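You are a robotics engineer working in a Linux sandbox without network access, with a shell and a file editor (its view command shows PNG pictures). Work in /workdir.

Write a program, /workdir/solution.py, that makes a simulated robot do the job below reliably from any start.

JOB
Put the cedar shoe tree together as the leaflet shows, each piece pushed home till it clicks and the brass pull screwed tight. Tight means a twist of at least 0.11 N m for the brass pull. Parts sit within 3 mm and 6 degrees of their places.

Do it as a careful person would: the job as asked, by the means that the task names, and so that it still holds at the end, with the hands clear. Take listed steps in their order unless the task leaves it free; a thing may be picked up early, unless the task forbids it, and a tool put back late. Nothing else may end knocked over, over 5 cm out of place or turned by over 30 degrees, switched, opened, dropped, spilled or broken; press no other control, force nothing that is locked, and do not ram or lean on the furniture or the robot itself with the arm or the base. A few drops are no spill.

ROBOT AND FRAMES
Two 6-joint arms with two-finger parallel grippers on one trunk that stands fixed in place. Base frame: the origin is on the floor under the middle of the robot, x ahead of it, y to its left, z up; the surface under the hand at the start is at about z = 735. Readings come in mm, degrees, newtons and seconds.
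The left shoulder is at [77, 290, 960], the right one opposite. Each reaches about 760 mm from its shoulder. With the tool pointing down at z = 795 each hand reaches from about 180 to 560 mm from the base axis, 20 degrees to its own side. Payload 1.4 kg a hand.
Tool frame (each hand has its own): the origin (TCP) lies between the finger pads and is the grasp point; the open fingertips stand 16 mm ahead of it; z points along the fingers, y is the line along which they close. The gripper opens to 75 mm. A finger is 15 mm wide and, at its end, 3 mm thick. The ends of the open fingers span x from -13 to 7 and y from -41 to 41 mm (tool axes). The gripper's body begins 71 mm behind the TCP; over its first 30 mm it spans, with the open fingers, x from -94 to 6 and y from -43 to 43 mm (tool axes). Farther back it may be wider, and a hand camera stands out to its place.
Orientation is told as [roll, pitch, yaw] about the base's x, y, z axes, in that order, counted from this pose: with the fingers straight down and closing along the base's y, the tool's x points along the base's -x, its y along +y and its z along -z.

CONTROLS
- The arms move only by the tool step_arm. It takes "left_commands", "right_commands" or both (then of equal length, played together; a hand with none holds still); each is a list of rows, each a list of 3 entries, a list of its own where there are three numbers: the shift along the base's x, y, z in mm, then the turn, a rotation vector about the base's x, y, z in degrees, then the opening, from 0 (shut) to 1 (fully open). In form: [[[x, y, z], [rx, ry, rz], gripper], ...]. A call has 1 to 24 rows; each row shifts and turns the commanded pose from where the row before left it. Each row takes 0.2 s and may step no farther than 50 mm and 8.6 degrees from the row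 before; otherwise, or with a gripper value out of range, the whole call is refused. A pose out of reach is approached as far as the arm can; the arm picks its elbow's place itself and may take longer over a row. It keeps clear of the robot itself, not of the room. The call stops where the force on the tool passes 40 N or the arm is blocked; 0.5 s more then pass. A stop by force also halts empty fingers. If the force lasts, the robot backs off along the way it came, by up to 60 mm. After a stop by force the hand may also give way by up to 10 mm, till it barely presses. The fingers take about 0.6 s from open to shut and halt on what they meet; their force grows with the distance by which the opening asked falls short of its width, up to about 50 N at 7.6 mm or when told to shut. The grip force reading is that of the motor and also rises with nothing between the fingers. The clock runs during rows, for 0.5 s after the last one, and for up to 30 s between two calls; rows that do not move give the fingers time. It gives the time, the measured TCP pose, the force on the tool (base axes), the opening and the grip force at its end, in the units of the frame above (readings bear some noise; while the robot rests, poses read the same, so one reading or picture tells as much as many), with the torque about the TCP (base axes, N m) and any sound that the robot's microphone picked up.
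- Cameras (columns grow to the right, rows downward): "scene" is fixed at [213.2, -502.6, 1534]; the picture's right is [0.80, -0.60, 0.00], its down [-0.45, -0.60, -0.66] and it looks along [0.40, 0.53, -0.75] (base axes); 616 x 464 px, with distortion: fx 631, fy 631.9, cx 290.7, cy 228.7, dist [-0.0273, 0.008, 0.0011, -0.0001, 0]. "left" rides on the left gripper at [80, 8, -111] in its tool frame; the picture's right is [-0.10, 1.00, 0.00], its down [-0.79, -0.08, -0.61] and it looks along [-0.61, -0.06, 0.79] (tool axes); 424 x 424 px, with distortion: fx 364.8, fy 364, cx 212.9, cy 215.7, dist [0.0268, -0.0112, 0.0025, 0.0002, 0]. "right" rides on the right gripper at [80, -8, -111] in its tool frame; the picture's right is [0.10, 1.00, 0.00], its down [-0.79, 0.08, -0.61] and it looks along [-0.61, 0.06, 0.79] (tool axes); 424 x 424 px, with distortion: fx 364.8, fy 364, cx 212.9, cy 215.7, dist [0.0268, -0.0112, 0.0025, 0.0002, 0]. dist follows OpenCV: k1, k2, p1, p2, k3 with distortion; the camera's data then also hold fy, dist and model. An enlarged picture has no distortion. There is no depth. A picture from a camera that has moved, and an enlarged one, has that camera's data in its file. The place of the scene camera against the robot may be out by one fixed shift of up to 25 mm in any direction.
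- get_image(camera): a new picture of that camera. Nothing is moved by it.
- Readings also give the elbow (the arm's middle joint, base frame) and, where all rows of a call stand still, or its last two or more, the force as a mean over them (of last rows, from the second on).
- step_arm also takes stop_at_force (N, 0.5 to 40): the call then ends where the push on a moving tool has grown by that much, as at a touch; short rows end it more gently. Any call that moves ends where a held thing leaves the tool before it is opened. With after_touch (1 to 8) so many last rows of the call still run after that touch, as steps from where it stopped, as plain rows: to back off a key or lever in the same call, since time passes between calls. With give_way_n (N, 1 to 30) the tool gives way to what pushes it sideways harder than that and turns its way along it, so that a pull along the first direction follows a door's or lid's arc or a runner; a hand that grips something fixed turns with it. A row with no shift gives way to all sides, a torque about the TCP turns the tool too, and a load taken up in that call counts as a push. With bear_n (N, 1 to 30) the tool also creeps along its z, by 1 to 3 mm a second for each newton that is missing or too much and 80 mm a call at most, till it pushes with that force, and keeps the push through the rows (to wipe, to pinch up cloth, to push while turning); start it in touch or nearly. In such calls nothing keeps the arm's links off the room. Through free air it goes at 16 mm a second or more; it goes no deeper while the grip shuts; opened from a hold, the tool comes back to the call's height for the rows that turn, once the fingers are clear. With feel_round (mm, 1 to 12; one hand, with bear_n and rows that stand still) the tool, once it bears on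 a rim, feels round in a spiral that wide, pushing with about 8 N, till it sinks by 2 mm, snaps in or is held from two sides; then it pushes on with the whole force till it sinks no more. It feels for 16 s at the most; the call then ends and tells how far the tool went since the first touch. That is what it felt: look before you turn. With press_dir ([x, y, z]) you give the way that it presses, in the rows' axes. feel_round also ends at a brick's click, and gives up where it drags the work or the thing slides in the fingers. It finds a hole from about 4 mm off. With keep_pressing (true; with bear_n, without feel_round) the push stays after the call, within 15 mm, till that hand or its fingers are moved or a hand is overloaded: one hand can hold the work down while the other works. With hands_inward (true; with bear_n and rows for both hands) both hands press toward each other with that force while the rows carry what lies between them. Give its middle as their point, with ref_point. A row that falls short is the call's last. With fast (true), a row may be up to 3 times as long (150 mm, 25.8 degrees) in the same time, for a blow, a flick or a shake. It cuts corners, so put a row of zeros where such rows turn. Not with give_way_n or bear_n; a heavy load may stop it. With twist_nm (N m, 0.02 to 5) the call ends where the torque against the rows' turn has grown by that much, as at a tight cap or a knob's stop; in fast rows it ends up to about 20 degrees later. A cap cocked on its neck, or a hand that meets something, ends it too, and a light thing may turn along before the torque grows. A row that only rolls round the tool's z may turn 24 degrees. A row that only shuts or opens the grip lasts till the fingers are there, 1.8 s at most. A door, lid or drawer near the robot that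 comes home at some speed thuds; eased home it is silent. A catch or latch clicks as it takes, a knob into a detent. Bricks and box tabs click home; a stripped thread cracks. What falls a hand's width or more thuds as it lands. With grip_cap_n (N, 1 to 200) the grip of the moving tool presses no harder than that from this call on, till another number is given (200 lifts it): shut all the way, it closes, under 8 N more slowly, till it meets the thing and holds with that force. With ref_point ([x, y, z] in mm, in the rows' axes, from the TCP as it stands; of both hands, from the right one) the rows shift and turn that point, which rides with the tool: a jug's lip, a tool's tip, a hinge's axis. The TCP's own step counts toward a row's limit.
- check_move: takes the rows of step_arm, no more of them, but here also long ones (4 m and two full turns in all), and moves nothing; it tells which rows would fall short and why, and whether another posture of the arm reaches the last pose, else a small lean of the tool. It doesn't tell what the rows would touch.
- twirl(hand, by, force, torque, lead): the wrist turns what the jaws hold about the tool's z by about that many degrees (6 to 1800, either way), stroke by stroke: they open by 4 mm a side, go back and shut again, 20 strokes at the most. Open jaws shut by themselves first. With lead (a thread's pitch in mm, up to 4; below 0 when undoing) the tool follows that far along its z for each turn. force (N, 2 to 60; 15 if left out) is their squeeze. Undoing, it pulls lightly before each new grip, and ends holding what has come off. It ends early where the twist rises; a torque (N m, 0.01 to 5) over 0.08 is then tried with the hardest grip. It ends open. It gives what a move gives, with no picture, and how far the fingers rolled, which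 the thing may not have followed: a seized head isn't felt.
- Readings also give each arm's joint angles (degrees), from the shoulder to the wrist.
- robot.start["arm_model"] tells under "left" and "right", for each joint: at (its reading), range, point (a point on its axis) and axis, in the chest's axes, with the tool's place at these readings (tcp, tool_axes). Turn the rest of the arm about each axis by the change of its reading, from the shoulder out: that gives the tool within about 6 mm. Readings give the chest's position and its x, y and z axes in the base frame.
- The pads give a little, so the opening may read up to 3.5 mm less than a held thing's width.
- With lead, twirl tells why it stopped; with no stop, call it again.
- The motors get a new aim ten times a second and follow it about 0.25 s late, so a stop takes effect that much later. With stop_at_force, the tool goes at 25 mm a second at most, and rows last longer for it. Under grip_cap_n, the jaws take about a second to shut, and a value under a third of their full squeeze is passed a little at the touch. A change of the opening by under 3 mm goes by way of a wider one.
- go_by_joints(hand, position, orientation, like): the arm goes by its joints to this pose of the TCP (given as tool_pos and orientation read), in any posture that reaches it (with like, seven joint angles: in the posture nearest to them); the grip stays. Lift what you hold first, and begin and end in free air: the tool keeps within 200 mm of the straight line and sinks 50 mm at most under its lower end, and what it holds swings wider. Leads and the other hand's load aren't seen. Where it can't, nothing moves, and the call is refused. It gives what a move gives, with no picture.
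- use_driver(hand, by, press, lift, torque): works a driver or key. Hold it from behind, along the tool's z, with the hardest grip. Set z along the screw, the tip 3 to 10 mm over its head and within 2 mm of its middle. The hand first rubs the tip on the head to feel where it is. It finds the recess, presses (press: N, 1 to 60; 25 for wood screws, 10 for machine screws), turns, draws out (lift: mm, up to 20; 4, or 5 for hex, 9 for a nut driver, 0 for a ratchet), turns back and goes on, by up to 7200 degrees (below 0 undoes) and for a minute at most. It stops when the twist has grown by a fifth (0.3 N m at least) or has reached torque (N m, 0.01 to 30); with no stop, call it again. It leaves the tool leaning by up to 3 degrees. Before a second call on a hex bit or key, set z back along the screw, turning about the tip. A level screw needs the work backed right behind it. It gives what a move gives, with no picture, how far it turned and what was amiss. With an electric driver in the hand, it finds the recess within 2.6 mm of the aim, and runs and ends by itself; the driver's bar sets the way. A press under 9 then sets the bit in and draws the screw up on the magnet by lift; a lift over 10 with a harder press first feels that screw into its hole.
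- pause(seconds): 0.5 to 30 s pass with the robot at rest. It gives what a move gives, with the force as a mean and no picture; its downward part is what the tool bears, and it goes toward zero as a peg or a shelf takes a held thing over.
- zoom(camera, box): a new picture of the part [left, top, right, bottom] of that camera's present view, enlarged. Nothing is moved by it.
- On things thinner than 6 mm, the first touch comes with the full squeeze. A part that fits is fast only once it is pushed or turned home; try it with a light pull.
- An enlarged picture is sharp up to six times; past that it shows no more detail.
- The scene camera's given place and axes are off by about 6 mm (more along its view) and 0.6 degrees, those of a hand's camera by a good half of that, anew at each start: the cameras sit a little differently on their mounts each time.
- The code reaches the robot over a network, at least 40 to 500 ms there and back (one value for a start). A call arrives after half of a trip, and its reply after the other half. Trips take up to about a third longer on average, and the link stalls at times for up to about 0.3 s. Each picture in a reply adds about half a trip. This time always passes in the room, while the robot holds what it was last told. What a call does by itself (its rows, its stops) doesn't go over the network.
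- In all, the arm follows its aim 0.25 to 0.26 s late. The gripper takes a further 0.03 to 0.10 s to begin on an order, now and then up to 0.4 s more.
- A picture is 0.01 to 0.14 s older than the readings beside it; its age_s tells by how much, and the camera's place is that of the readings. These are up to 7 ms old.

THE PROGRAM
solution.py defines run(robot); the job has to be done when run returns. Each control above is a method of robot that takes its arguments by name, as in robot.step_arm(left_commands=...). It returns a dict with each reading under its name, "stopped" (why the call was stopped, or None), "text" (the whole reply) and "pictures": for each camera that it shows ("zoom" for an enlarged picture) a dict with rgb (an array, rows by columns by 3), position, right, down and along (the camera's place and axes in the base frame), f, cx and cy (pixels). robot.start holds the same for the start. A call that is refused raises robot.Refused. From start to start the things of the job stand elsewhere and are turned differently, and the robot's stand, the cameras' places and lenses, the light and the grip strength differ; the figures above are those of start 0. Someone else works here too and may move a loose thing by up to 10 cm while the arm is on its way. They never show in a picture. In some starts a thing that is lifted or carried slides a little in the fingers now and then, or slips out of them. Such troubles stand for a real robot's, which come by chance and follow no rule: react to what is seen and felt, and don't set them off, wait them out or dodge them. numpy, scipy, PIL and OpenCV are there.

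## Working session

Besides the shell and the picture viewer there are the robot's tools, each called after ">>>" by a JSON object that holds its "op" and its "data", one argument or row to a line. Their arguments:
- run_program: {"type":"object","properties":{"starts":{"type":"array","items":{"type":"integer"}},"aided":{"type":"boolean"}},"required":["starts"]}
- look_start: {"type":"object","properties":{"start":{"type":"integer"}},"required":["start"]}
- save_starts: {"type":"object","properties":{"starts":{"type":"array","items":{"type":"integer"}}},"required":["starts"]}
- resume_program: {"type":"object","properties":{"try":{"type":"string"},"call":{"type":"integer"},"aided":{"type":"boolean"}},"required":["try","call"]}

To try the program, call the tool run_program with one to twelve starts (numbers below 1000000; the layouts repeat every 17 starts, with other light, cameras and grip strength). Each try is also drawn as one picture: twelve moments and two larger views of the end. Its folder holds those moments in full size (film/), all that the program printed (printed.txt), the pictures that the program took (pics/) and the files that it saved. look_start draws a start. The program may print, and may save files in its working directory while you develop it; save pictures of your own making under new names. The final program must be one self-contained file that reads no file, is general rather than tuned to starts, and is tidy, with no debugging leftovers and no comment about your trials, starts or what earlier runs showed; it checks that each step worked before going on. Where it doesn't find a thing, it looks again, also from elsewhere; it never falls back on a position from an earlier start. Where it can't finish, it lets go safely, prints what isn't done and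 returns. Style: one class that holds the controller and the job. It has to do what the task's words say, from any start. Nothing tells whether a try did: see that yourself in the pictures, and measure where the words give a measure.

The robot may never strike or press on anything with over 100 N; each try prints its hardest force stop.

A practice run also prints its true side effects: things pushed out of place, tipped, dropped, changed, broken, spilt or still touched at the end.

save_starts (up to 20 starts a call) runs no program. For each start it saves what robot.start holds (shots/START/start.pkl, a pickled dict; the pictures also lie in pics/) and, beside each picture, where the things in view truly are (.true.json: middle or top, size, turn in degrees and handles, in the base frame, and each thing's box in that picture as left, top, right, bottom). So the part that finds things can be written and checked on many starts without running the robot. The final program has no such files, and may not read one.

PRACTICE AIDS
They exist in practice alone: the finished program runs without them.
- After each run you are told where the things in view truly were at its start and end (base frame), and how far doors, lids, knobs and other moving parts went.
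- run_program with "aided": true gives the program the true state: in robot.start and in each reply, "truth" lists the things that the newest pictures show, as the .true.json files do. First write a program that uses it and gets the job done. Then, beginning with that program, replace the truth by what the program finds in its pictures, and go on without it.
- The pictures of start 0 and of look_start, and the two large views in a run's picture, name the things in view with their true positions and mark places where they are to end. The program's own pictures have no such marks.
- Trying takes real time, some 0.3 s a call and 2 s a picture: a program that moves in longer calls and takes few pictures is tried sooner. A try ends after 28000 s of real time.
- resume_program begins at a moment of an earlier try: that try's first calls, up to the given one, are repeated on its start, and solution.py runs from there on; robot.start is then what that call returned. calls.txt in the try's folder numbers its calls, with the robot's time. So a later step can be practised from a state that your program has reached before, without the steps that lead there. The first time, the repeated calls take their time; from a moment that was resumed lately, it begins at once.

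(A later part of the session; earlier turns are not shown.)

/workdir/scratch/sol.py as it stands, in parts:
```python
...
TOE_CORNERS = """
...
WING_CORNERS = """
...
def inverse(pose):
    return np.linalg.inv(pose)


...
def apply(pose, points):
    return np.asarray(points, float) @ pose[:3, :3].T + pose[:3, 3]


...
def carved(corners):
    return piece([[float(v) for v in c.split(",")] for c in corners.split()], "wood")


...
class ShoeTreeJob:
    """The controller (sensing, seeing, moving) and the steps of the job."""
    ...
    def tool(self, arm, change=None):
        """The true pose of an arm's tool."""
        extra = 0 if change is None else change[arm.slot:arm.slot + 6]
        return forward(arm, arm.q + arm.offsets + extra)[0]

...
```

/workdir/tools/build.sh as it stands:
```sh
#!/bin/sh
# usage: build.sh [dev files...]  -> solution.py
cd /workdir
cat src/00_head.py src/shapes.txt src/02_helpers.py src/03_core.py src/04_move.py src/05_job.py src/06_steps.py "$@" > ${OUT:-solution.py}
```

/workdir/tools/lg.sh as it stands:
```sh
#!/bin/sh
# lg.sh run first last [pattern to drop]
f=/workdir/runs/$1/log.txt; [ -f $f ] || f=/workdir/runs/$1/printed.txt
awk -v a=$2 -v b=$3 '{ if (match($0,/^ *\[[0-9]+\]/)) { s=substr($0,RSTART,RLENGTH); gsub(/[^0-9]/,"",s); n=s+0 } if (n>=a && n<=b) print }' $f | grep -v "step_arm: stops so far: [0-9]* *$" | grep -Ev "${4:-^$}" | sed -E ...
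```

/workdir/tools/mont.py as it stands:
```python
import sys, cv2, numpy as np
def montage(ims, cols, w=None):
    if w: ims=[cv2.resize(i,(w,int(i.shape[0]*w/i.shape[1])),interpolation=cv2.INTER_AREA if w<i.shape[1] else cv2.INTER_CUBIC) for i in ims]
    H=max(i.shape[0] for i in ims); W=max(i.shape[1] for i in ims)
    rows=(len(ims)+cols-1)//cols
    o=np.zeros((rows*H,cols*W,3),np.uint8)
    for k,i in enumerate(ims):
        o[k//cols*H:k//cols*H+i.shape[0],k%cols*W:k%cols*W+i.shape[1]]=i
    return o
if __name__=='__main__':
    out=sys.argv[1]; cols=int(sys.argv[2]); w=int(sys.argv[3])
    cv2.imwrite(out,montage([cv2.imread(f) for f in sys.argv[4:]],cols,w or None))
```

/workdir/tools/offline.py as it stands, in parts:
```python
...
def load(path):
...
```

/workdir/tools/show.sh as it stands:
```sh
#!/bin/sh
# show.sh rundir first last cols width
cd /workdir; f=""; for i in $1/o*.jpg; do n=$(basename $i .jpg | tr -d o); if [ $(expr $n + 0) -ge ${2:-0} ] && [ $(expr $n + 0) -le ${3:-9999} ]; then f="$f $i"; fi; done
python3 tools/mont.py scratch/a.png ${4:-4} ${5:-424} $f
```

```bash
cd /workdir && W=170 tools/lg.sh 032_start52 253 520 "move (left|right) to" | head -220
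```

```text
[254] track left toe block: True q=[1.0] shown=0.09 n=51 [1.7 -0.6 -0.1 -0.1 -0.2 0.6] vs truth [-3.2 5.1 0.] 
[254] detect left brass pull: True (array([423. , 9.8, 763.5]), -180) 
[254] CHECKPOINT brass_pull t 447.5
[254] PICK right brass pull
[258] track right toe block: True q=[0.9] shown=0.96 n=136 [-2.1 1.9 4.9 -0.4 1.1 -0.9] vs truth [-3.7 5. 0.] 
[258] track right brass pull: True q=[0.98] shown=1.00 n=70 [-0. 0.4 -0.5 -0.5 0.4 -0.] 
[260] track right brass pull: True q=[0.94] shown=1.00 n=78 [-1.4 1. -0.7 -0.3 -0.5 -0.1] 
[264] gap right 0 -> 23.7 force 33.1
[265] track right brass pull held: True q=[0.65, 0.7] shown=0.73 n=57 [-0.1 -0.3 -1.5 -0.3 0.3 0.] 
[265] PUT brass pull [400. -180. 753.5] 120
[267] track right brass pull held: True q=[0.84, 0.89] shown=0.76 n=59 [0.7 -0.2 0.1 -0.3 -1. -0.] 
[269] track right brass pull held: True q=[0.71, 0.78] shown=0.76 n=59 [0.3 -0.5 -0.3 -2.5 -5.5 -0.] 
[271] gap right 39.7 -> 39.6 force 0.1
[274] track right brass pull: True q=[1.0] shown=1.00 n=70 [-2.4 0.3 -6.6 -3.5 -2.1 0.1] 
[274] PICK right brass pull
[277] track right brass pull: True q=[1.0] shown=1.00 n=71 [0.7 -3.4 -6.2 -0.6 0.1 -0.7] 
[279] track right brass pull: True q=[0.94] shown=1.00 n=80 [-0.2 0.8 -2. -0.2 -0.1 -0.2] 
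[284] gap right 0 -> 23.5 force 35.2
[285] track right brass pull held: True q=[0.96] shown=0.76 n=59 [-0.5 0. -0.5 0.1 0. -0.] 
[285] PUT brass pull [432. 120. 735.] 4
[288] track right brass pull held: True q=[0.8, 0.87] shown=0.76 n=60 [-2.1 -0.1 1. -0.4 -1.8 -0.] 
[290] track right brass pull held: True q=[0.97] shown=0.75 n=59 [0.3 0. 0. 0.3 -1.7 0.] 
[292] gap right 39.5 -> 39.5 force 0.2
[295] track right toe block: False q=[0.0] shown=0.14 n=91 
[295] detect right toe block: False 
[295] track right brass pull: True q=[1.0] shown=1.00 n=73 [0.7 2. 8.4 0.6 -0.7 0.] 
[295] PICK left brass pull
[298] track left toe block: True q=[1.0] shown=0.07 n=54 [-1.4 -3.5 -0.3 -0.5 0.2 -0.6] vs truth [-2.9 4.6 0.] 
[298] track left brass pull: True q=[0.41, 1.0] shown=1.00 n=64 [-12.1 4.5 -1.1 0.1 0.3 0.2] 
[300] track left brass pull: True q=[1.0] shown=1.00 n=67 [-0.3 -0.6 -0.2 0.2 -0.1 -0.] 
[305] gap left 0 -> 23.5 force 33.9
[306] track left brass pull held: True q=[1.0] shown=0.67 n=47 [-1. -0. 0.1 -0. 0.5 0.] 
[308] track left brass pull held: True q=[0.97] shown=0.67 n=46 [-0.2 -0. 0.4 -0.1 -0.1 -0.] 
[308] track left toe block: True q=[0.83] shown=0.47 n=290 [-6.1 -0.2 1.4 0.3 0.5 0.5] vs truth [-2.7 5.3 0.] 
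[310] track right toe block: True q=[0.84, 0.84] shown=0.98 n=205 [0.5 6.7 0.6 -0. 0.5 -0.7] vs truth [-2.5 5.4 0.] 
[310] track right brass pull held: None q=[0.9] shown=0.70 n=30 
[312] track right toe block: True q=[0.88, 0.88] shown=0.94 n=228 [-0.4 1.1 0.9 0.1 0.2 -0.1] vs truth [-2.5 5.4 0.] 
[312] track right brass pull held: None q=[0.97] shown=0.71 n=34 
[319] track left brass pull held: True q=[0.98] shown=0.61 n=42 [-0.2 0. 0.3 0. -0.1 -0.] 
[319] track left toe block: True q=[0.83, 0.82] shown=0.44 n=277 [-0.4 -0.6 0. -0. -0. 0.] vs truth [-2.9 5.8 0.] 
[322] track left brass pull held: True q=[1.0] shown=0.57 n=39 [-0.1 0. 0.2 -0. -0. -0.] 
[322] track left toe block: True q=[0.82, 0.82] shown=0.42 n=265 [-0. 0. -0.3 -0.1 -0. 0.] vs truth [-2.7 5.9 0.] 
[325] track left brass pull held: True q=[1.0] shown=0.58 n=40 [-0.1 0. 0.2 0.1 0.1 0.] 
[325] track left toe block: True q=[0.82, 0.82] shown=0.40 n=254 [0.9 -0.6 -0.6 -0.1 -0.1 -0.1] vs truth [-2.9 5.8 0.] 
[326] swing 50 -120 h 13.5 -> -119 twist 0.01 
[327] gap left 35 -> 34.5 force 0.0
[328] swing -120 50 h 9.0 -> 50 twist -0.02 
[329] track left toe block: True q=[0.86, 0.88] shown=0.40 n=253 [-1.6 1.1 0.2 0.1 0.1 -0.] vs truth [-3. 5.1 0.] 
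[329] track left brass pull: True q=[0.99] shown=0.90 n=64 [-0. 0.2 3.6 -0. -0. -0.] 
[329] pull height 6.2
[331] gap left 0 -> 23.8 force 17.9
[332] swing 50 -120 h 9.0 -> -120 twist 0.03 
[333] gap left 35 -> 34.8 force 0.0
[334] swing -120 50 h 9.0 -> 50 twist 0.02 
[335] track left toe block: True q=[0.89, 0.89] shown=0.40 n=252 [-0.6 0.5 -0.4 -0. -0. 0.] vs truth [-4. 5.2 0.] 
[335] track left brass pull: True q=[0.99] shown=0.91 n=64 [0.3 0.1 2.9 -0. -0. 0.] 
[335] pull height 5.8
[337] gap left 0 -> 23.9 force 16.3
[339] swing 50 -120 h 9.0 -> -120 twist 0.02 
[340] gap left 35 -> 34.8 force 0.1
[341] swing -120 50 h 9.0 -> 50 twist -0.02 
[342] track left toe block: True q=[0.88, 0.88] shown=0.39 n=251 [-1.1 -0.2 -0.1 -0. 0. 0.2] vs truth [-4.1 4.5 0.] 
[342] track left brass pull: True q=[0.98] shown=0.91 n=64 [-0.6 0. 2.8 -0. 0. 0.1] 
[342] pull height 5.3
[344] gap left 0 -> 23.8 force 16.0
[346] swing 50 -120 h 9.0 -> -120 twist 0.02 
[347] gap left 35 -> 34.7 force 0.0
[348] swing -120 50 h 9.0 -> 50 twist -0.02 
[349] track left toe block: True q=[0.88, 0.88] shown=0.39 n=250 [-0.5 0.2 -0.3 -0. 0. 0.2] vs truth [-4.1 3.6 0.] 
[349] track left brass pull: True q=[0.99] shown=0.94 n=66 [-0.6 -0.3 2.6 -0. 0. 0.1] 
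[349] pull height 4.7
[351] gap left 0 -> 23.8 force 17.2
[353] swing 50 -120 h 9.0 -> -120 twist 0.01 
[354] gap left 35 -> 34.8 force 0.0
[355] swing -120 50 h 9.0 -> 50 twist 0.0 
[356] track left toe block: True q=[0.86, 0.85] shown=0.40 n=252 [-1.3 0.1 -0. 0. 0.1 0.2] vs truth [-4.1 3. 0.] 
[356] track left brass pull: True q=[1.0] shown=0.94 n=66 [-0.9 -0.2 2.2 -0. 0. -0.] 
[356] pull height 4.2
[358] gap left 0 -> 23.8 force 16.1
[359] swing 50 -120 h 9.0 -> -120 twist 0.02 
[360] gap left 35 -> 34.8 force 0.0
[361] swing -120 50 h 9.0 -> 50 twist -0.02 
[362] track left toe block: True q=[0.88, 0.88] shown=0.39 n=249 [-0.4 -0. -0.3 0. 0. -0.1] vs truth [-3.8 3.1 0.] 
[362] track left brass pull: True q=[1.0] shown=0.93 n=65 [-0.3 -0.2 1.5 -0. 0. 0.] 
[362] pull height 3.9
[364] gap left 0 -> 23.8 force 17.5
[365] swing 50 -120 h 9.0 -> -120 twist 0.02 
[366] gap left 35 -> 34.7 force 0.1
[367] swing -120 50 h 9.0 -> 50 twist 0.01 
[368] track left toe block: True q=[0.88, 0.88] shown=0.40 n=252 [-0.9 0.1 -0.1 0.1 0. 0.] vs truth [-3.8 2.4 0.] 
[368] track left brass pull: True q=[1.0] shown=0.93 n=65 [-0.7 -0.2 1.3 -0. -0. -0.1] 
[368] pull height 3.4
[370] gap left 0 -> 23.8 force 17.9
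[371] swing 50 -120 h 9.0 -> -120 twist 0.04 
[372] gap left 35 -> 34.8 force 0.0
[373] swing -120 50 h 9.0 -> 50 twist 0.0 
[374] track left toe block: True q=[0.88, 0.88] shown=0.40 n=253 [-0.5 0.8 0.1 0.1 0. -0.3] vs truth [-4.8 1.5 0.] 
[374] track left brass pull: True q=[0.98] shown=0.91 n=64 [0.1 -0.4 1.1 -0. 0. 0.1] 
[374] pull height 3.0
[376] gap left 0 -> 23.7 force 17.8
[377] swing 50 -120 h 9.0 -> -120 twist 0.05 
[378] gap left 35 -> 34.7 force 0.1
[379] swing -120 50 h 9.0 -> 50 twist 0.05 
[380] track left toe block: True q=[0.88, 0.88] shown=0.39 n=249 [-0.3 0.4 -0. 0. -0. -0.1] vs truth [-5.1 1.7 0.] 
[380] track left brass pull: True q=[0.99] shown=0.90 n=63 [-0.1 -0.4 0.5 -0. 0. 0.1] 
[380] pull height 2.6
[382] gap left 0 -> 23.8 force 16.5
[383] swing 50 -120 h 9.0 -> -120 twist 0.0 
[384] gap left 35 -> 34.8 force 0.1
[385] swing -120 50 h 9.0 -> 50 twist 0.0 
[386] track left toe block: True q=[0.88, 0.88] shown=0.40 n=252 [-0.8 0. -0.1 -0. 0. -0.1] vs truth [-5.4 1.9 0.] 
[386] track left brass pull: True q=[1.0] shown=0.91 n=64 [-0.3 -0.3 0. -0. 0. 0.] 
[386] pull height 2.0
[388] gap left 0 -> 23.7 force 18.3
[389] swing 50 -120 h 9.0 -> -120 twist 0.01 
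[390] gap left 35 -> 34.7 force 0.1
[392] swing -120 50 h 9.0 -> 50 twist 0.0 
[393] track left toe block: True q=[0.89, 0.89] shown=0.40 n=251 [-0.6 0.3 -0. 0.1 0.1 -0.1] vs truth [-5.4 1.1 0.] 
[393] track left brass pull: True q=[0.99] shown=0.91 n=64 [-0.6 -0.5 -0.4 -0. 0. 0.2] 
[393] pull height 1.5
[395] gap left 0 -> 23.8 force 15.9
[396] swing 50 -120 h 9.0 -> -120 twist -0.01 
[397] gap left 35 -> 34.8 force 0.0
[398] swing -120 50 h 9.0 -> 50 twist 0.0 
[399] track left toe block: True q=[0.86, 0.86] shown=0.38 n=246 [-0.5 0.6 0.2 0. -0. -0.3] vs truth [-6. 1.2 0.] 
[399] track left brass pull: True q=[0.97] shown=0.91 n=64 [0. -0.5 -0.7 -0. 0. 0.2] 
[399] pull height 1.1
[401] gap left 0 -> 23.7 force 17.6
 [402] step_arm: stopped in row 16 (left hand): the torque grew by the amount asked
[403] swing 50 -120 h 9.0 -> -63 twist 0.0 stopped in row 16 (left hand): the torque grew by the amount asked
[404] gap left 35 -> 34.7 force 0.0
[405] swing -63 50 h 9.0 -> 50 twist -0.02 
[406] track left toe block: True q=[0.86, 0.86] shown=0.40 n=253 [-1. 0.4 -0.1 -0. -0. -0.4] vs truth [-6.5 0.8 0.] 
[406] track left brass pull: True q=[0.99] shown=0.91 n=64 [0.5 -0. -1.2 0. 0. -0.1] 
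[406] pull height 0.7
[408] gap left 0 -> 23.5 force 42.0
[409] swing 50 47 h 9.0 -> 47 twist 0.07 
[410] swing 47 44 h 9.0 -> 45 twist 0.11 
[411] swing 44 41 h 9.0 -> 42 twist 0.13 
[412] swing 41 38 h 9.0 -> 39 twist 0.26 
[413] swing 38 35 h 9.0 -> 36 twist 0.2 
[414] swing 35 32 h 9.0 -> 34 twist 0.18 
[415] swing 32 29 h 9.0 -> 30 twist 0.1 
[416] swing 29 26 h 9.0 -> 26 twist 0.0 
[417] swing 26 23 h 9.0 -> 23 twist 0.03 
[418] swing 23 20 h 9.0 -> 20 twist 0.04 
[419] swing 20 17 h 9.0 -> 17 twist 0.06 
[420] swing 17 14 h 9.0 -> 14 twist 0.07 
[421] swing 14 11 h 9.0 -> 11 twist 0.1 
[422] swing 11 8 h 9.0 -> 9 twist 0.05 
[423] swing 8 5 h 9.0 -> 6 twist 0.08 
 [424] step_arm: stopped in row 4 (left hand): the torque grew by the amount asked
[425] swing 50 -120 h 9.0 -> 30 twist -0.02 stopped in row 4 (left hand): the torque grew by the amount asked
[426] gap left 35 -> 35.5 force 0.0
[427] swing 30 50 h 9.0 -> 50 twist -0.06 
[428] track left toe block: True q=[0.65, 0.85] shown=0.35 n=233 [-2.3 -13.3 -0.3 -0.1 -0.1 -8.3] vs truth [-2.5 0.3 0.] 
[428] track left brass pull: True q=[1.0] shown=0.90 n=63 [0.8 1.1 -0.8 0. -0. -0.] 
[428] pull height 0.6
[430] gap left 0 -> 23.4 force 42.4
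[431] swing 50 47 h 9.0 -> 47 twist 0.04 
[432] swing 47 44 h 9.0 -> 44 twist 0.05 
[433] swing 44 41 h 9.0 -> 41 twist 0.09 
[434] swing 41 38 h 9.0 -> 38 twist 0.03 
[435] swing 38 35 h 9.0 -> 35 twist 0.06 
[436] swing 35 32 h 9.0 -> 32 twist -0.01 
[437] swing 32 29 h 9.0 -> 29 twist 0.06 
[438] swing 29 26 h 9.0 -> 26 twist 0.05 
[439] swing 26 23 h 9.0 -> 23 twist 0.08 
[440] swing 23 20 h 9.0 -> 20 twist 0.07 
[441] swing 20 17 h 9.0 -> 17 twist 0.05 
[442] swing 17 14 h 9.0 -> 14 twist 0.02 
[443] swing 14 11 h 9.0 -> 11 twist 0.09 
[444] swing 11 8 h 9.0 -> 8 twist 0.04 
[445] swing 8 5 h 9.0 -> 5 twist 0.06 
[447] swing 50 -120 h 9.0 -> -119 twist 0.06 
[448] gap left 35 -> 35.4 force 0.0
[449] swing -120 50 h 9.0 -> 50 twist -0.04 
[450] track left toe block: False q=[0.04, 0.08] shown=0.35 n=232 
[450] detect left toe block: False 
[450] track left brass pull: True q=[1.0] shown=0.93 n=66 [0.1 2.8 -0.7 0. 0.1 0.2] 
[451] track left toe block: False q=[0.04, 0.04] shown=0.36 n=234 
[451] detect left toe block: False 
[451] track left brass pull: True q=[1.0] shown=0.94 n=67 [-0. -0.1 0.1 -0.1 0. 0.1] 
Trouble with the brass pull: the toe block is not where it should be.
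[451] RECOVER
[452] gap right 36.4 -> 36.3 force 0.1
[458] gap left 45.4 -> 45.4 force 0.1
[463] track left brass pull: None q=[0.83] shown=0.18 n=13 
[463] detect left brass pull: False 
[466] track right brass pull: None q=[0.0] shown=0.00 n=0 
[466] detect right brass pull: False 
[468] track left brass pull: None q=[0.0] shown=0.00 n=0 
[468] detect left brass pull: False 
[471] track right brass pull: None q=[0.0] shown=0.00 n=0 
[471] detect right brass pull: False 
[473] track right brass pull: None q=[0.0] shown=0.00 n=0 
[473] detect right brass pull: False 
[475] track right brass pull: None q=[0.0] shown=0.00 n=0 
[475] detect right brass pull: False 
[477] track left brass pull: None q=[0.0] shown=0.00 n=0 
[477] detect left brass pull: False 
[479] track right brass pull: None q=[0.0] shown=0.00 n=0 
[479] detect right brass pull: False 
[482] track left brass pull: None q=[0.0] shown=0.00 n=0 
[482] detect left brass pull: False 
[485] track right brass pull: None q=[0.0] shown=0.00 n=0 
[485] detect right brass pull: False 
[487] track left brass pull: True q=[1.0] shown=0.44 n=29 [1. -0.5 0.7 -0. -0.2 -0.] 
[489] detect left toe block: True (array([304.7, 367.9, 735.]), 91) vs truth [-14.8 -8.5 0.] 
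[489] track left brass pull: True q=[0.92] shown=0.85 n=46 [-3.8 -0.1 -1.5 0.1 0.1 -0.4] 
Trouble with the brass pull: the toe block is out of reach.
[490] RECOVER
[493] detect left toe block: True (array([308.1, 379.7, 735.]), 92) vs truth [-12. 3.2 0.] 
[493] track left brass pull: None q=[0.0] shown=0.09 n=6 
[493] detect left brass pull: False 
Trouble with the brass pull: the toe block is out of reach.
[494] RECOVER
[496] detect left toe block: True (array([307. , 380.9, 735.]), 92) vs truth [-13.1 4.4 0.] 
[496] track left brass pull: None q=[0.0] shown=0.00 n=0 
[496] detect left brass pull: False 
```

View /workdir/runs/032_start52/film.png

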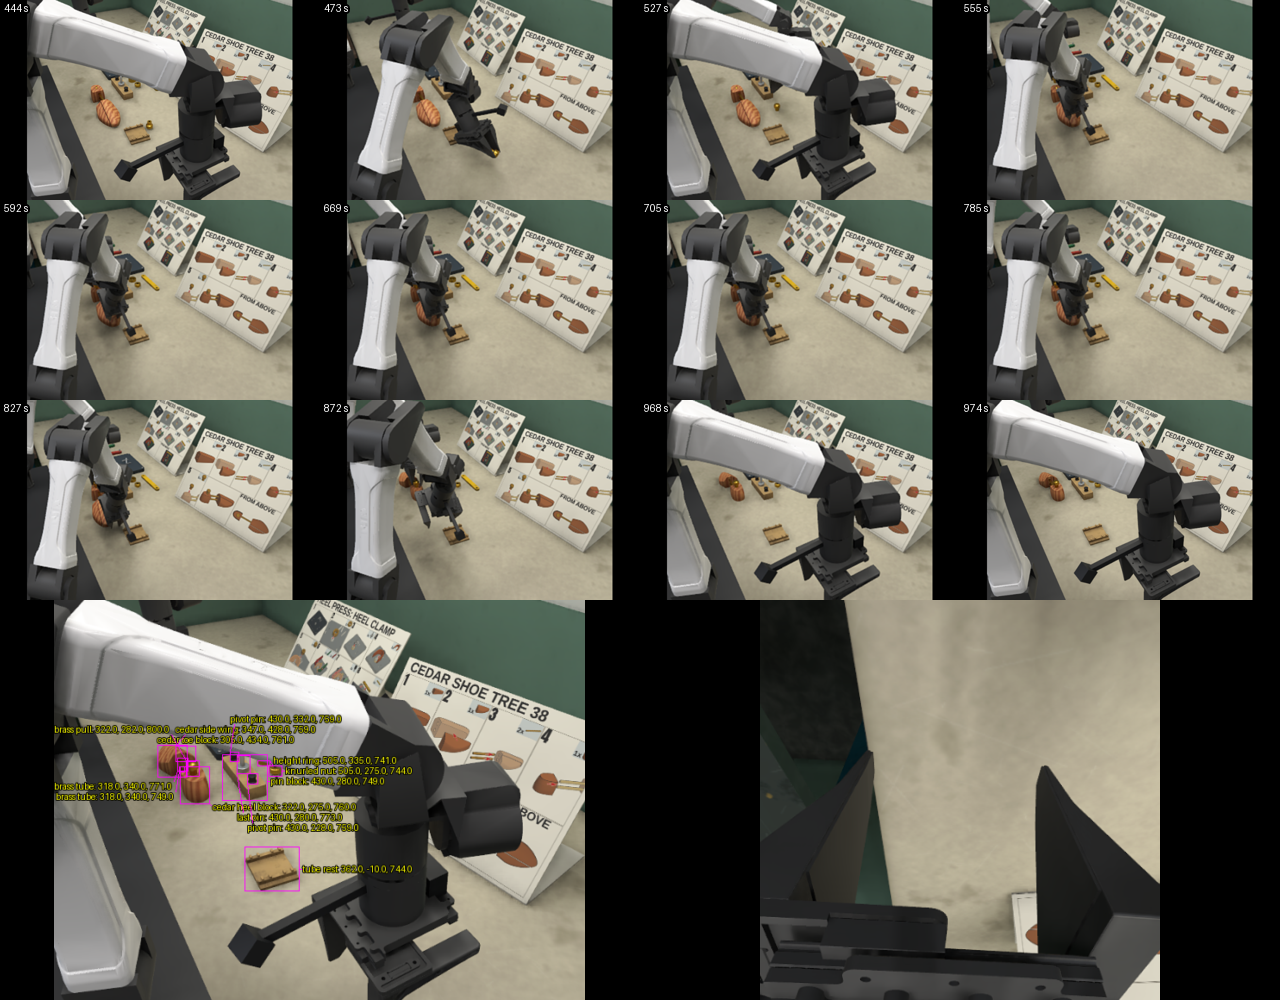

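```bash
cd /workdir && W=170 tools/lg.sh 032_start52 308 320; python3 - <<'E'
import pickle,numpy as np
L=pickle.load(open('runs/032_start52/log.pkl','rb'))
for i,(n,kw,r) in enumerate(L,254):
    if (312<=i<=320 or i in(326,340,360,380,400) or 401<=i<=427 or i in (446,447)) and 'right_force' in r:
        print(i,[k for k in kw if 'comm' in k], r['right_tool_pos'], r['right_orientation'], r['right_force'], r['right_finger_gap'], r['left_force'], r['left_ft_torque'][2])
E
tools/show.sh runs/032_start52 310 312 2 600
```

```text
[308] track left brass pull held: True q=[0.97] shown=0.67 n=46 [-0.2 -0. 0.4 -0.1 -0.1 -0.] 
[308] track left toe block: True q=[0.83] shown=0.47 n=290 [-6.1 -0.2 1.4 0.3 0.5 0.5] vs truth [-2.7 5.3 0.] 
[309] move right to [314.3 2. 838.1] miss [2.3 0.6 1.2 0.3 -0.3 -0.3]
[310] track right toe block: True q=[0.84, 0.84] shown=0.98 n=205 [0.5 6.7 0.6 -0. 0.5 -0.7] vs truth [-2.5 5.4 0.] 
[310] track right brass pull held: None q=[0.9] shown=0.70 n=30 
[311] move right to [313.8 49.5 818.] miss [0.3 -0.7 -0.5 -0.2 0.1 0.]
[312] track right toe block: True q=[0.88, 0.88] shown=0.94 n=228 [-0.4 1.1 0.9 0.1 0.2 -0.1] vs truth [-2.5 5.4 0.] 
[312] track right brass pull held: None q=[0.97] shown=0.71 n=34 
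[313] move right to [313.7 52.6 814.1] miss [1.2 2.3 0.8 0.2 -0.2 -0.1]
[314] move right to [313.2 80.3 778.6] miss [-0.6 -0.8 -0.2 0. 0.1 0.]
[315] move right to [313.2 80.3 778.6] miss [-0.2 -0.5 -0.2 0.1 0. -0.]
[317] move left to [308.8 271.9 834.4] miss [-0.7 -0.2 -0.9 -0. 0.1 -0.1]
[318] move left to [308.8 271.9 834.4] miss [1.2 1. 0.5 0. -0.2 0.3]
[319] track left brass pull held: True q=[0.98] shown=0.61 n=42 [-0.2 0. 0.3 0. -0.1 -0.] 
[319] track left toe block: True q=[0.83, 0.82] shown=0.44 n=277 [-0.4 -0.6 0. -0. -0. 0.] vs truth [-2.9 5.8 0.] 
[320] move left to [308.6 272.4 825.1] miss [-0.9 -0.9 -0.5 -0.1 0.1 -0.3]
313 ['right_commands'] [319.8, 49.6, 814.1] [-0.2, -38.1, 91.9] [-2.8, -3.5, 0.6] 26.5 [1.1, -0.7, -1.1] -0.01
314 ['right_commands'] [318.0, 74.1, 777.4] [0.2, -37.9, 91.8] [-1.1, -0.2, 0.4] 26.5 [1.0, 0.4, -0.5] -0.01
315 ['right_commands'] [318.4, 74.4, 777.4] [0.1, -38.0, 91.8] [-0.3, 0.6, -0.4] 26.5 [0.6, -0.4, -0.5] -0.02
316 ['right_commands'] [318.2, 72.8, 770.3] [-0.1, -37.5, 92.2] [-0.2, -1.7, 14.6] 26.9 [0.4, 0.0, -0.9] -0.01
317 ['left_commands'] [318.2, 72.8, 770.2] [-0.1, -37.5, 92.2] [-1.7, -2.1, 15.4] 27.0 [-0.6, -0.8, -0.2] 0.0
318 ['left_commands'] [318.3, 72.8, 770.2] [-0.1, -37.5, 92.2] [-0.3, -1.8, 15.4] 27.0 [-1.0, -1.0, -1.3] -0.03
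320 ['left_commands'] [318.3, 72.8, 770.2] [-0.1, -37.5, 92.2] [-1.8, -2.5, 14.3] 27.0 [0.2, -0.2, 0.6] 0.01
326 ['left_commands'] [318.4, 73.0, 770.0] [-0.1, -37.5, 92.2] [-0.4, -1.9, 13.1] 27.2 [-0.2, -1.2, 1.1] 0.01
340 ['left_commands'] [318.5, 73.3, 769.5] [-0.3, -37.7, 92.2] [1.7, -1.4, 11.8] 27.3 [0.4, -0.2, -1.3] 0.0
360 ['left_commands'] [319.2, 73.9, 768.9] [-0.5, -37.7, 92.3] [-0.6, -1.4, 11.6] 27.2 [-0.1, -0.4, 1.4] 0.04
400 ['left_commands'] [319.4, 73.6, 767.8] [-0.5, -37.6, 92.2] [-0.1, -1.2, 13.3] 27.0 [-3.1, -0.4, 0.6] 0.02
401 ['left_commands'] [319.1, 73.6, 767.9] [-0.5, -37.6, 92.2] [-1.2, 0.0, 11.0] 27.2 [-0.6, 0.0, 1.0] 0.01
402 ['left_commands'] [323.0, 79.0, 772.6] [-1.5, -39.2, 92.8] [-0.1, -0.5, -0.7] 26.5 [0.0, -1.1, 0.1] -0.02
403 ['right_commands'] [314.2, 55.0, 751.3] [1.1, -33.4, 90.2] [-1.0, -1.9, 13.1] 26.4 [-0.2, -0.1, -0.5] 0.0
404 ['left_commands'] [314.2, 55.0, 751.4] [1.1, -33.4, 90.2] [-0.8, -1.7, 11.0] 26.4 [-0.1, 0.5, -0.4] -0.01
405 ['left_commands'] [314.2, 55.0, 751.4] [1.2, -33.4, 90.2] [0.8, -1.6, 10.1] 26.5 [-0.8, 0.2, -0.4] -0.02
407 ['left_commands'] [314.2, 55.0, 751.4] [1.2, -33.4, 90.2] [-0.1, -0.5, 10.3] 26.5 [-0.7, 0.3, 0.2] -0.01
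408 ['left_commands'] [314.2, 55.0, 751.4] [1.2, -33.4, 90.2] [0.5, -1.8, 9.5] 26.5 [-0.2, 0.2, 0.5] -0.03
409 ['left_commands'] [314.2, 55.0, 751.4] [1.2, -33.4, 90.2] [0.1, -1.0, 8.5] 26.5 [-0.9, -0.5, 1.5] 0.07
410 ['left_commands'] [314.1, 55.0, 751.4] [1.2, -33.4, 90.2] [1.2, -2.0, 10.1] 26.7 [-0.2, -1.0, 2.7] 0.11
411 ['left_commands'] [314.1, 55.0, 751.4] [1.2, -33.4, 90.2] [-0.6, -1.2, 9.9] 26.7 [-0.2, 0.9, 2.9] 0.13
412 ['left_commands'] [314.1, 55.0, 751.4] [1.2, -33.4, 90.2] [-0.2, -1.7, 9.8] 26.7 [3.9, -0.1, 2.8] 0.26
413 ['left_commands'] [314.1, 55.0, 751.4] [1.2, -33.4, 90.2] [0.2, -1.0, 9.5] 26.7 [-0.5, 1.4, 3.1] 0.2
414 ['left_commands'] [314.1, 55.0, 751.4] [1.2, -33.4, 90.2] [0.0, -1.8, 9.5] 26.7 [-0.4, 0.0, 2.5] 0.18
415 ['left_commands'] [314.1, 55.0, 751.4] [1.2, -33.4, 90.2] [0.3, -1.8, 9.3] 26.5 [-0.7, 0.2, 2.7] 0.1
416 ['left_commands'] [314.1, 55.0, 751.4] [1.2, -33.4, 90.2] [1.2, -0.7, 9.2] 26.7 [-0.7, -0.5, 1.9] 0.0
417 ['left_commands'] [314.1, 55.0, 751.4] [1.2, -33.4, 90.2] [-0.2, -1.5, 9.7] 26.5 [0.1, 0.4, -0.2] 0.03
418 ['left_commands'] [314.1, 55.0, 751.4] [1.2, -33.4, 90.2] [0.4, -0.9, 9.4] 26.5 [-1.1, -0.2, 2.4] 0.04
419 ['left_commands'] [314.2, 55.0, 751.4] [1.2, -33.4, 90.2] [-0.2, -1.5, 9.7] 26.5 [-2.3, 0.5, 1.3] 0.06
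420 ['left_commands'] [314.2, 55.0, 751.4] [1.2, -33.4, 90.2] [-0.4, -0.8, 10.0] 26.5 [1.3, 1.1, -0.2] 0.07
421 ['left_commands'] [314.2, 55.0, 751.4] [1.2, -33.4, 90.2] [-0.4, -1.4, 9.5] 26.5 [-1.0, 1.6, 1.4] 0.1
422 ['left_commands'] [314.2, 55.0, 751.4] [1.2, -33.4, 90.2] [0.0, -1.6, 9.8] 26.5 [-0.6, -0.1, 2.9] 0.05
423 ['left_commands'] [314.2, 55.0, 751.4] [1.2, -33.4, 90.2] [-0.4, -0.6, 9.9] 26.5 [-0.3, 0.7, 2.1] 0.08
424 ['left_commands'] [318.6, 59.5, 754.7] [0.1, -34.6, 90.6] [0.6, -0.1, 0.0] 26.5 [-0.9, 0.5, -0.2] 0.04
425 ['right_commands'] [314.7, 53.6, 751.0] [1.2, -33.0, 90.3] [-1.1, -0.4, 12.8] 26.4 [-0.2, 0.6, 1.3] -0.02
426 ['left_commands'] [314.7, 53.6, 751.0] [1.2, -33.0, 90.3] [-0.6, -0.9, 14.1] 26.5 [-1.4, -0.4, -0.1] -0.03
427 ['left_commands'] [314.7, 53.6, 751.0] [1.2, -33.0, 90.3] [-0.9, -0.4, 13.0] 26.5 [0.7, -1.0, 0.1] -0.06
446 ['left_commands'] [314.7, 53.6, 751.0] [1.2, -33.1, 90.3] [0.2, -1.7, 13.1] 26.4 [0.7, 0.0, -0.8] 0.05
447 ['left_commands'] [314.7, 53.6, 751.0] [1.2, -33.1, 90.3] [-1.0, -1.9, 13.5] 26.4 [1.4, -0.4, 1.5] 0.06
```

View /workdir/scratch/a.png

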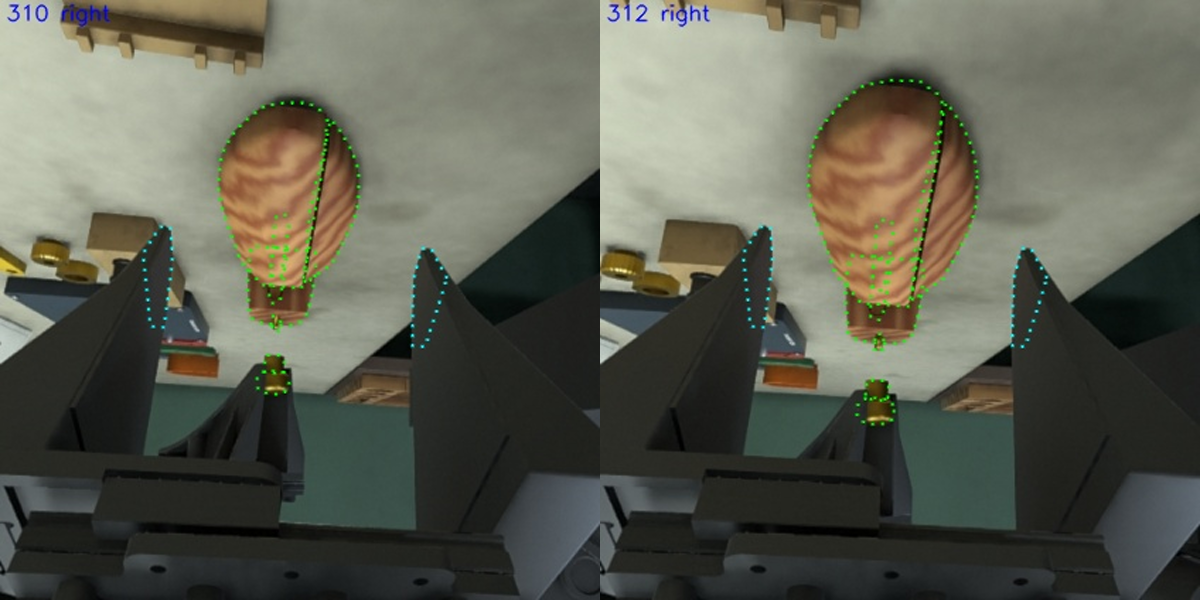

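```bash
cd /workdir && python3 - <<'E'
import pickle,numpy as np,glob
np.set_printoptions(suppress=True,precision=1,linewidth=200)
L=pickle.load(open('runs/032_start52/log.pkl','rb'))
for i,(n,kw,r) in enumerate(L,254):
    if i in(316,402,403): print(i,kw if i!=402 else '', '\n', [l for l in r['text'].split('\n') if not l.startswith(('left_','chest'))])
for d in sorted(glob.glob('runs/029*')+glob.glob('runs/030*')+glob.glob('runs/032*')):
    L=pickle.load(open(d+'/log.pkl','rb')); S=[(n,kw,r) for n,kw,r in L if 'right_force' in r]
    for k in range(1,len(S)-1):
        if S[k][2]['stopped'] and 'left_commands' in S[k][1] and 'right_commands' in S[k+1][1] and S[k-1][2]['right_force'][2]>4:
            a,b,c=[np.array(S[m][2]['right_tool_pos']) for m in(k-1,k,k+1)]
            rows=S[k+1][1]['right_commands']
            print(d[5:],S[k][2]['stopped'][-28:],a,'rise',b-a,'again',c-a,'cmd',np.sum([r[0] for r in rows],0),np.sum([r[1] for r in rows],0),S[k-1][2]['right_force'][2],S[k+1][2]['right_force'][2])
E
```

```text
316 {'right_commands': [[[-0.5, -2.3, -9.8], [0.08, 0.1, -0.01], 0.3466666666666667], [[-0.8, -1.4, -0.3], [-0.48, 0.21, -0.06], 0.3466666666666667], [[-6.9, -9.5, -11.1], [-2.35, 1.41, -0.18], 0.3466666666666667], [[-9.5, -13.2, -13.9], [-3.16, 1.85, -0.2], 0.3466666666666667], [[-12.3, -17.0, -15.9], [-3.96, 2.3, -0.19], 0.3466666666666667], [[0.0, 0.0, -0.0], [-0.0, -0.0, -0.0], 0.3466666666666667], [[0.0, 0.0, -0.0], [-0.0, -0.0, -0.0], 0.3466666666666667]]} 
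 ['t: 557.5', 'right_tool_pos: [318.2, 72.8, 770.3]', 'right_orientation: [-0.1, -37.5, 92.2]', 'right_force: [-0.2, -1.7, 14.6]', 'right_mean force: [-0.48, -1.67, 13.22]', 'right_ft_torque: [0.02, -0.05, 0.02]', 'right_finger_gap: 26.9', 'right_grip_force: 2.1', 'right_joint angles: [49.7, 38.2, 0.0, 109.2, 3.0, 65.8, -36.0]', 'right_elbow: [179.0, -160.0, 1167.0]', "right joints allow a turn about the tool's z of: [160.0, -80.0]"]
402  
 ['t: 791.9', 'right_tool_pos: [323.0, 79.0, 772.6]', 'right_orientation: [-1.5, -39.2, 92.8]', 'right_force: [-0.1, -0.5, -0.7]', 'right_ft_torque: [0.03, -0.01, -0.04]', 'right_finger_gap: 26.5', 'right_grip_force: 0.1', 'right_joint angles: [49.6, 38.4, 0.0, 109.2, 0.8, 65.5, -35.7]', 'right_elbow: [178.9, -160.1, 1166.9]', "left joints allow a turn about the tool's z of: [60.0, -180.0]", 'stopped in row 16 (left hand): the torque grew by the amount asked; the commanded pose is now the measured one']
403 {'right_commands': [[[1.6, -2.0, 1.2], [-0.11, 0.16, -0.22], 0.3466666666666667], [[-2.4, -3.2, -4.0], [-0.81, 0.51, -0.07], 0.3466666666666667], [[-7.2, -9.8, -11.7], [-2.46, 1.51, -0.2], 0.3466666666666667], [[-9.9, -13.6, -14.7], [-3.29, 2.01, -0.23], 0.3466666666666667], [[-13.0, -17.8, -16.7], [-4.13, 2.47, -0.22], 0.3466666666666667], [[0.0, 0.0, -0.0], [0.0, 0.0, -0.0], 0.3466666666666667], [[0.0, 0.0, -0.0], [0.0, 0.0, -0.0], 0.3466666666666667]]} 
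 ['t: 794.0', 'right_tool_pos: [314.2, 55.0, 751.3]', 'right_orientation: [1.1, -33.4, 90.2]', 'right_force: [-1.0, -1.9, 13.1]', 'right_mean force: [-0.6, -2.51, 11.59]', 'right_ft_torque: [-0.01, -0.31, -0.07]', 'right_finger_gap: 26.4', 'right_grip_force: 0.1', 'right_joint angles: [49.4, 39.7, 0.0, 110.2, 4.3, 68.0, -36.0]', 'right_elbow: [183.0, -157.2, 1162.9]', "right joints allow a turn about the tool's z of: [160.0, -80.0]"]
029_start34 pose is now the measured one [292.  -39.9 766.5] rise [3.4 6.2 3.9] again [1.1 0.3 0. ] cmd [-29.5 -35.8 -30.5] [-8.4  5.7 -1. ] 10.2 12.9
029_start36 pose is now the measured one [ 329.9 -183.   769.5] rise [3.7 3.3 3.6] again [3.1 0.5 0.1] cmd [-20.8 -14.6 -19.1] [-4.9  4.  -0.5] 11.0 12.7
029_start37 pose is now the measured one [ 293.6 -200.5  770.4] rise [3.5 3.5 3.2] again [ 3.3  0.7 -0.3] cmd [-21.  -15.  -18.2] [-5.1  4.  -0.1] 11.4 12.1
029_start38 pose is now the measured one [ 330.1 -183.2  771.4] rise [2.3 3.1 3. ] again [1.1 2.2 2. ] cmd [0. 0. 0.] [0. 0. 0.] 13.2 0.2
029_start39 pose is now the measured one [296.4  79.5 769.2] rise [3.6 5.8 5.1] again [ 1.7  1.5 -0.1] cmd [-29.2 -46.3 -46.9] [-10.8   5.6  -1.1] 12.4 12.3
029_start40 pose is now the measured one [ 290.3 -242.7  766.3] rise [4.2 2.9 2.5] again [ 2.7 -2.6 -0.6] cmd [-21.2 -10.9 -14. ] [-4.2  4.4  0.2] 10.1 9.8
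029_start41 pose is now the measured one [ 326.1 -183.5  776. ] rise [3.1 3.  4.4] again [ 3.1 -2.   0.7] cmd [-19.6 -15.6 -16.4] [-5.   4.  -1.1] 11.1 9.7
029_start42 pose is now the measured one [ 319.7 -185.9  768.7] rise [4.1 3.9 3.5] again [ 2.3 -1.  -0.4] cmd [-24.2 -14.9 -18.6] [-5.2  4.6 -0.1] 11.1 11.3
029_start47 pose is now the measured one [ 310.4 -180.8  766.4] rise [2.7 4.  2.6] again [ 1.4 -0.1 -0.1] cmd [-22.3 -16.1 -18.4] [-5.4  4.1  0.2] 12.2 11.7
029_start66 pose is now the measured one [339.8  86.2 771.5] rise [4.3 6.3 5.9] again [1.8 0.4 0. ] cmd [-31.1 -43.6 -51.1] [-10.8   6.3  -0.9] 11.5 13.9
030_start39 pose is now the measured one [319.   71.3 768.7] rise [3.9 5.6 4.9] again [ 2.4  0.7 -0.1] cmd [-30.6 -43.7 -46.1] [-10.5   6.   -0.9] 11.9 13.5
030_start41 pose is now the measured one [ 321.  -175.8  775.7] rise [3.4 2.9 3.8] again [ 1.6 -0.5  0.2] cmd [-24.3 -17.5 -20.6] [-5.9  4.6 -0.5] 8.3 8.0
030_start45 pose is now the measured one [ 312.9 -174.7  769.1] rise [3.8 4.6 3.2] again [ 1.9 -0.4 -0.2] cmd [-23.  -14.8 -19.3] [-5.4  4.5 -0.2] 11.6 14.7
030_start51 pose is now the measured one [ 294.8 -186.1  764.1] rise [4.6 3.6 2.7] again [ 4.  -1.4  0. ] cmd [-24.2 -17.5 -15.7] [-5.7  4.9 -0.3] 9.4 11.2
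030_start53 pose is now the measured one [ 333.8 -177.6  771.1] rise [4.  4.2 3.9] again [3.9 0.4 0.1] cmd [-22.7 -16.  -20.8] [-5.4  4.4 -0.5] 12.4 10.9
030_start54 pose is now the measured one [ 292.8 -203.2  770.2] rise [3.8 2.9 2.9] again [3.3 2.2 0.1] cmd [-23.4 -13.7 -19.9] [-4.9  4.3  0.2] 8.3 17.0
030_start55 pose is now the measured one [ 335.3 -178.3  770.8] rise [3.2 3.1 3.7] again [1.7 0.4 0.2] cmd [-22.3 -15.3 -19.2] [-5.1  4.4 -0.5] 9.9 10.6
030_start57 pose is now the measured one [ 284.8 -208.9  766.7] rise [2.9 3.5 2.4] again [ 2.2 -1.4 -0.9] cmd [-23.  -17.7 -16.8] [-5.3  3.3  0.1] 9.1 13.4
030_start59 pose is now the measured one [ 319.7 -184.8  769.9] rise [3.4 3.7 2.4] again [2.  2.3 1.7] cmd [0. 0. 0.] [0. 0. 0.] 11.1 0.7
030_start59 pose is now the measured one [ 322.8 -181.7  768. ] rise [3.3 3.9 3.4] again [2.1 0.9 0.2] cmd [-25.4 -15.8 -21.1] [-5.3  5.  -0. ] 14.0 12.1
030_start60 pose is now the measured one [303.7 -42.  780.1] rise [4.7 4.9 5.8] again [3.8 2.9 0.7] cmd [-28.1 -28.6 -31.6] [-8.1  5.9 -1.1] 11.5 10.7
030_start61 pose is now the measured one [337.2  69.5 774.1] rise [4.2 5.8 6.4] again [2.9 1.2 0.2] cmd [-30.2 -42.2 -48.7] [-10.4   5.9  -0.9] 12.0 11.6
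032_start52 pose is now the measured one [319.1  73.6 767.9] rise [3.9 5.4 4.7] again [ -4.9 -18.6 -16.6] cmd [-30.9 -46.4 -45.9] [-10.8   6.7  -0.9] 11.0 13.1
032_start52 pose is now the measured one [314.2  55.  751.4] rise [4.4 4.5 3.3] again [ 0.5 -1.4 -0.4] cmd [-28.2 -41.3 -38.8] [-9.2  5.8 -0.6] 9.9 12.8
```

```bash
cd /workdir && python3 - <<'E'
import pickle,numpy as np,glob,sys
sys.path.insert(0,'tools')
np.set_printoptions(suppress=True,precision=1,linewidth=200)
for d in sorted(glob.glob('runs/030*')+glob.glob('runs/032*')):
    L=pickle.load(open(d+'/log.pkl','rb')); n0=0
    cp=pickle.load(open(d+'/cp_brass_pull.pkl','rb'))[0] if '030' in d else 0
    T=[];press=False;out=[]
    for n,kw,r in L[cp:]:
        if 'right_force' in r:
            press=r['right_force'][2]>5; rp=r['right_tool_pos']; t=r['t']
            if r['stopped'] and out: break
        for th in r.get('truth') or []:
            if th['name']=='cedar toe block' and press: out.append((t,*th['centre'][:2],*rp))
    if out: out=np.array(out); print(d[5:],out[0],out[-1]-out[0])
E
python3 - <<'E'
import sys; sys.path.insert(0,'/workdir/tools'); import os; os.chdir('/workdir')
from offline import *
toe=carved(TOE_CORNERS); wing=carved(WING_CORNERS)
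def top(p,x,y):
    P=p.planes[p.planes[:,2]>1e-3]; return (-(P[:,0]*x+P[:,1]*y+P[:,3])/P[:,2]).min()
for y in (-14,0,14): print(y,[(x,round(max(top(toe,x,y),top(wing,x,y+0.8)),1)) for x in range(40,120,5)])
E
```

```text
030_start39 [471.3 329.  111.  316.7  71.3 770.7] [218.7   1.    8.    2.3   0.   -2. ]
030_start41 [ 432.3  332.  -139.   322.8 -174.4  777.1] [233.7   0.    1.   -1.8  -1.4  -1.4]
030_start45 [ 452.   328.  -132.   312.8 -176.5  770. ] [239.    2.    4.    0.1   1.8  -0.9]
030_start51 [ 488.1  306.  -143.   295.  -186.3  765.7] [239.1   1.    4.   -0.2   0.2  -1.6]
030_start53 [ 453.7  346.  -140.   334.  -178.9  771.7] [253.2   2.    3.   -0.2   1.3  -0.6]
030_start54 [ 424.5  307.  -162.   293.1 -203.7  771.9] [220.3   2.    5.   -0.3   0.5  -1.7]
030_start55 [ 412.8  348.  -142.   335.5 -179.5  771.5] [226.    1.    3.   -0.2   1.2  -0.7]
030_start57 [ 514.   298.  -167.   285.3 -209.8  767.4] [214.2   0.    3.   -0.5   0.9  -0.7]
030_start59 [ 544.3  335.  -141.   322.2 -182.3  769.8] [212.7   3.    4.    0.6   0.6  -1.8]
030_start60 [408.2 322.   -9.  302.4 -41.9 781.6] [219.8   3.    4.    1.3  -0.1  -1.5]
030_start61 [408.7 350.   99.  335.6  67.7 775.3] [210.9   0.    6.    1.6   1.8  -1.2]
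032_start52 [557.5 328.  117.  318.2  72.8 770.3] [227.9   2.    7.    0.9   0.8  -2.4]
-14 [(40, np.float64(39.9)), (45, np.float64(38.4)), (50, np.float64(36.9)), (55, np.float64(35.3)), (60, np.float64(33.8)), (65, np.float64(32.2)), (70, np.float64(30.5)), (75, np.float64(28.9)), (80, np.float64(27.3)), (85, np.float64(25.7)), (90, np.float64(24.1)), (95, np.float64(22.4)), (100, np.float64(20.4)), (105, np.float64(17.5)), (110, np.float64(-45.4)), (115, np.float64(-176.6))]
0 [(40, np.float64(49.8)), (45, np.float64(48.3)), (50, np.float64(46.7)), (55, np.float64(45.2)), (60, np.float64(43.6)), (65, np.float64(42.1)), (70, np.float64(40.5)), (75, np.float64(39.0)), (80, np.float64(37.4)), (85, np.float64(35.9)), (90, np.float64(34.3)), (95, np.float64(32.7)), (100, np.float64(31.2)), (105, np.float64(29.6)), (110, np.float64(27.7)), (115, np.float64(25.1))]
14 [(40, np.float64(60.1)), (45, np.float64(58.5)), (50, np.float64(57.0)), (55, np.float64(55.4)), (60, np.float64(53.8)), (65, np.float64(52.3)), (70, np.float64(50.7)), (75, np.float64(49.2)), (80, np.float64(47.6)), (85, np.float64(46.1)), (90, np.float64(44.5)), (95, np.float64(43.0)), (100, np.float64(41.4)), (105, np.float64(39.9)), (110, np.float64(38.3)), (115, np.float64(36.8))]
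```

```bash
cd /workdir && cat > scratch/t63.py <<'E'
import sys,glob; sys.path.insert(0,'tools')
from offline import *
for d in sorted(glob.glob('runs/030*')+glob.glob('runs/032*')):
    L=pickle.load(open(d+'/log.pkl','rb')); n0=254 if '032' in d else 1; press=False; out=[]
    for i,(n,kw,r) in enumerate(L,n0):
        if 'right_force' in r: press=r['right_force'][2]>5 and 24<r['right_finger_gap']<30
        elif press and os.path.exists(f'{d}/v{i:03d}.pkl'):
            b,_=pickle.load(open(f'{d}/v{i:03d}.pkl','rb')); job=ShoeTreeJob.__new__(ShoeTreeJob); job.__dict__.update(pickle.loads(b))
            if job.toe.pose is not None: out.append(apply(inverse(job.toe.pose)@job.tool(job.right),(0,0,16)))
    out=np.array(out); print(d[5:],len(out),out.min(0),out.max(0))
E
python3 scratch/t63.py
```

```text
030_start39 29 [ 89.1 -12.5   3.6] [110.    0.1  24.1]
030_start41 23 [90.7 -3.8 20.9] [97.9  2.8 23.5]
030_start45 23 [89.1 -0.7 23.7] [91.4  3.9 25.1]
030_start51 23 [91.5 -2.3 20.3] [97.   3.  23.9]
030_start52 6 [90.  -1.2 22.4] [93.7 -0.4 24.6]
030_start53 25 [88.4 -1.3 22.1] [91.3  7.2 23.7]
030_start54 23 [91.1 -2.4 22.5] [93.7  8.  24.5]
030_start55 23 [89.7 -3.1 22.3] [92.   2.3 24. ]
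030_start57 23 [90.5 -0.3 22.5] [94.8  5.4 24.7]
030_start59 27 [89.6 -0.4 21.8] [93.4  8.  24.2]
030_start60 25 [87.9 -3.9 21.9] [94.   4.8 23.6]
030_start61 23 [89.4 -4.5 21.3] [92.1 -0.4 24.6]
032_start52 19 [92.1 -1.1  3.5] [116.2  26.3  23.5]
```

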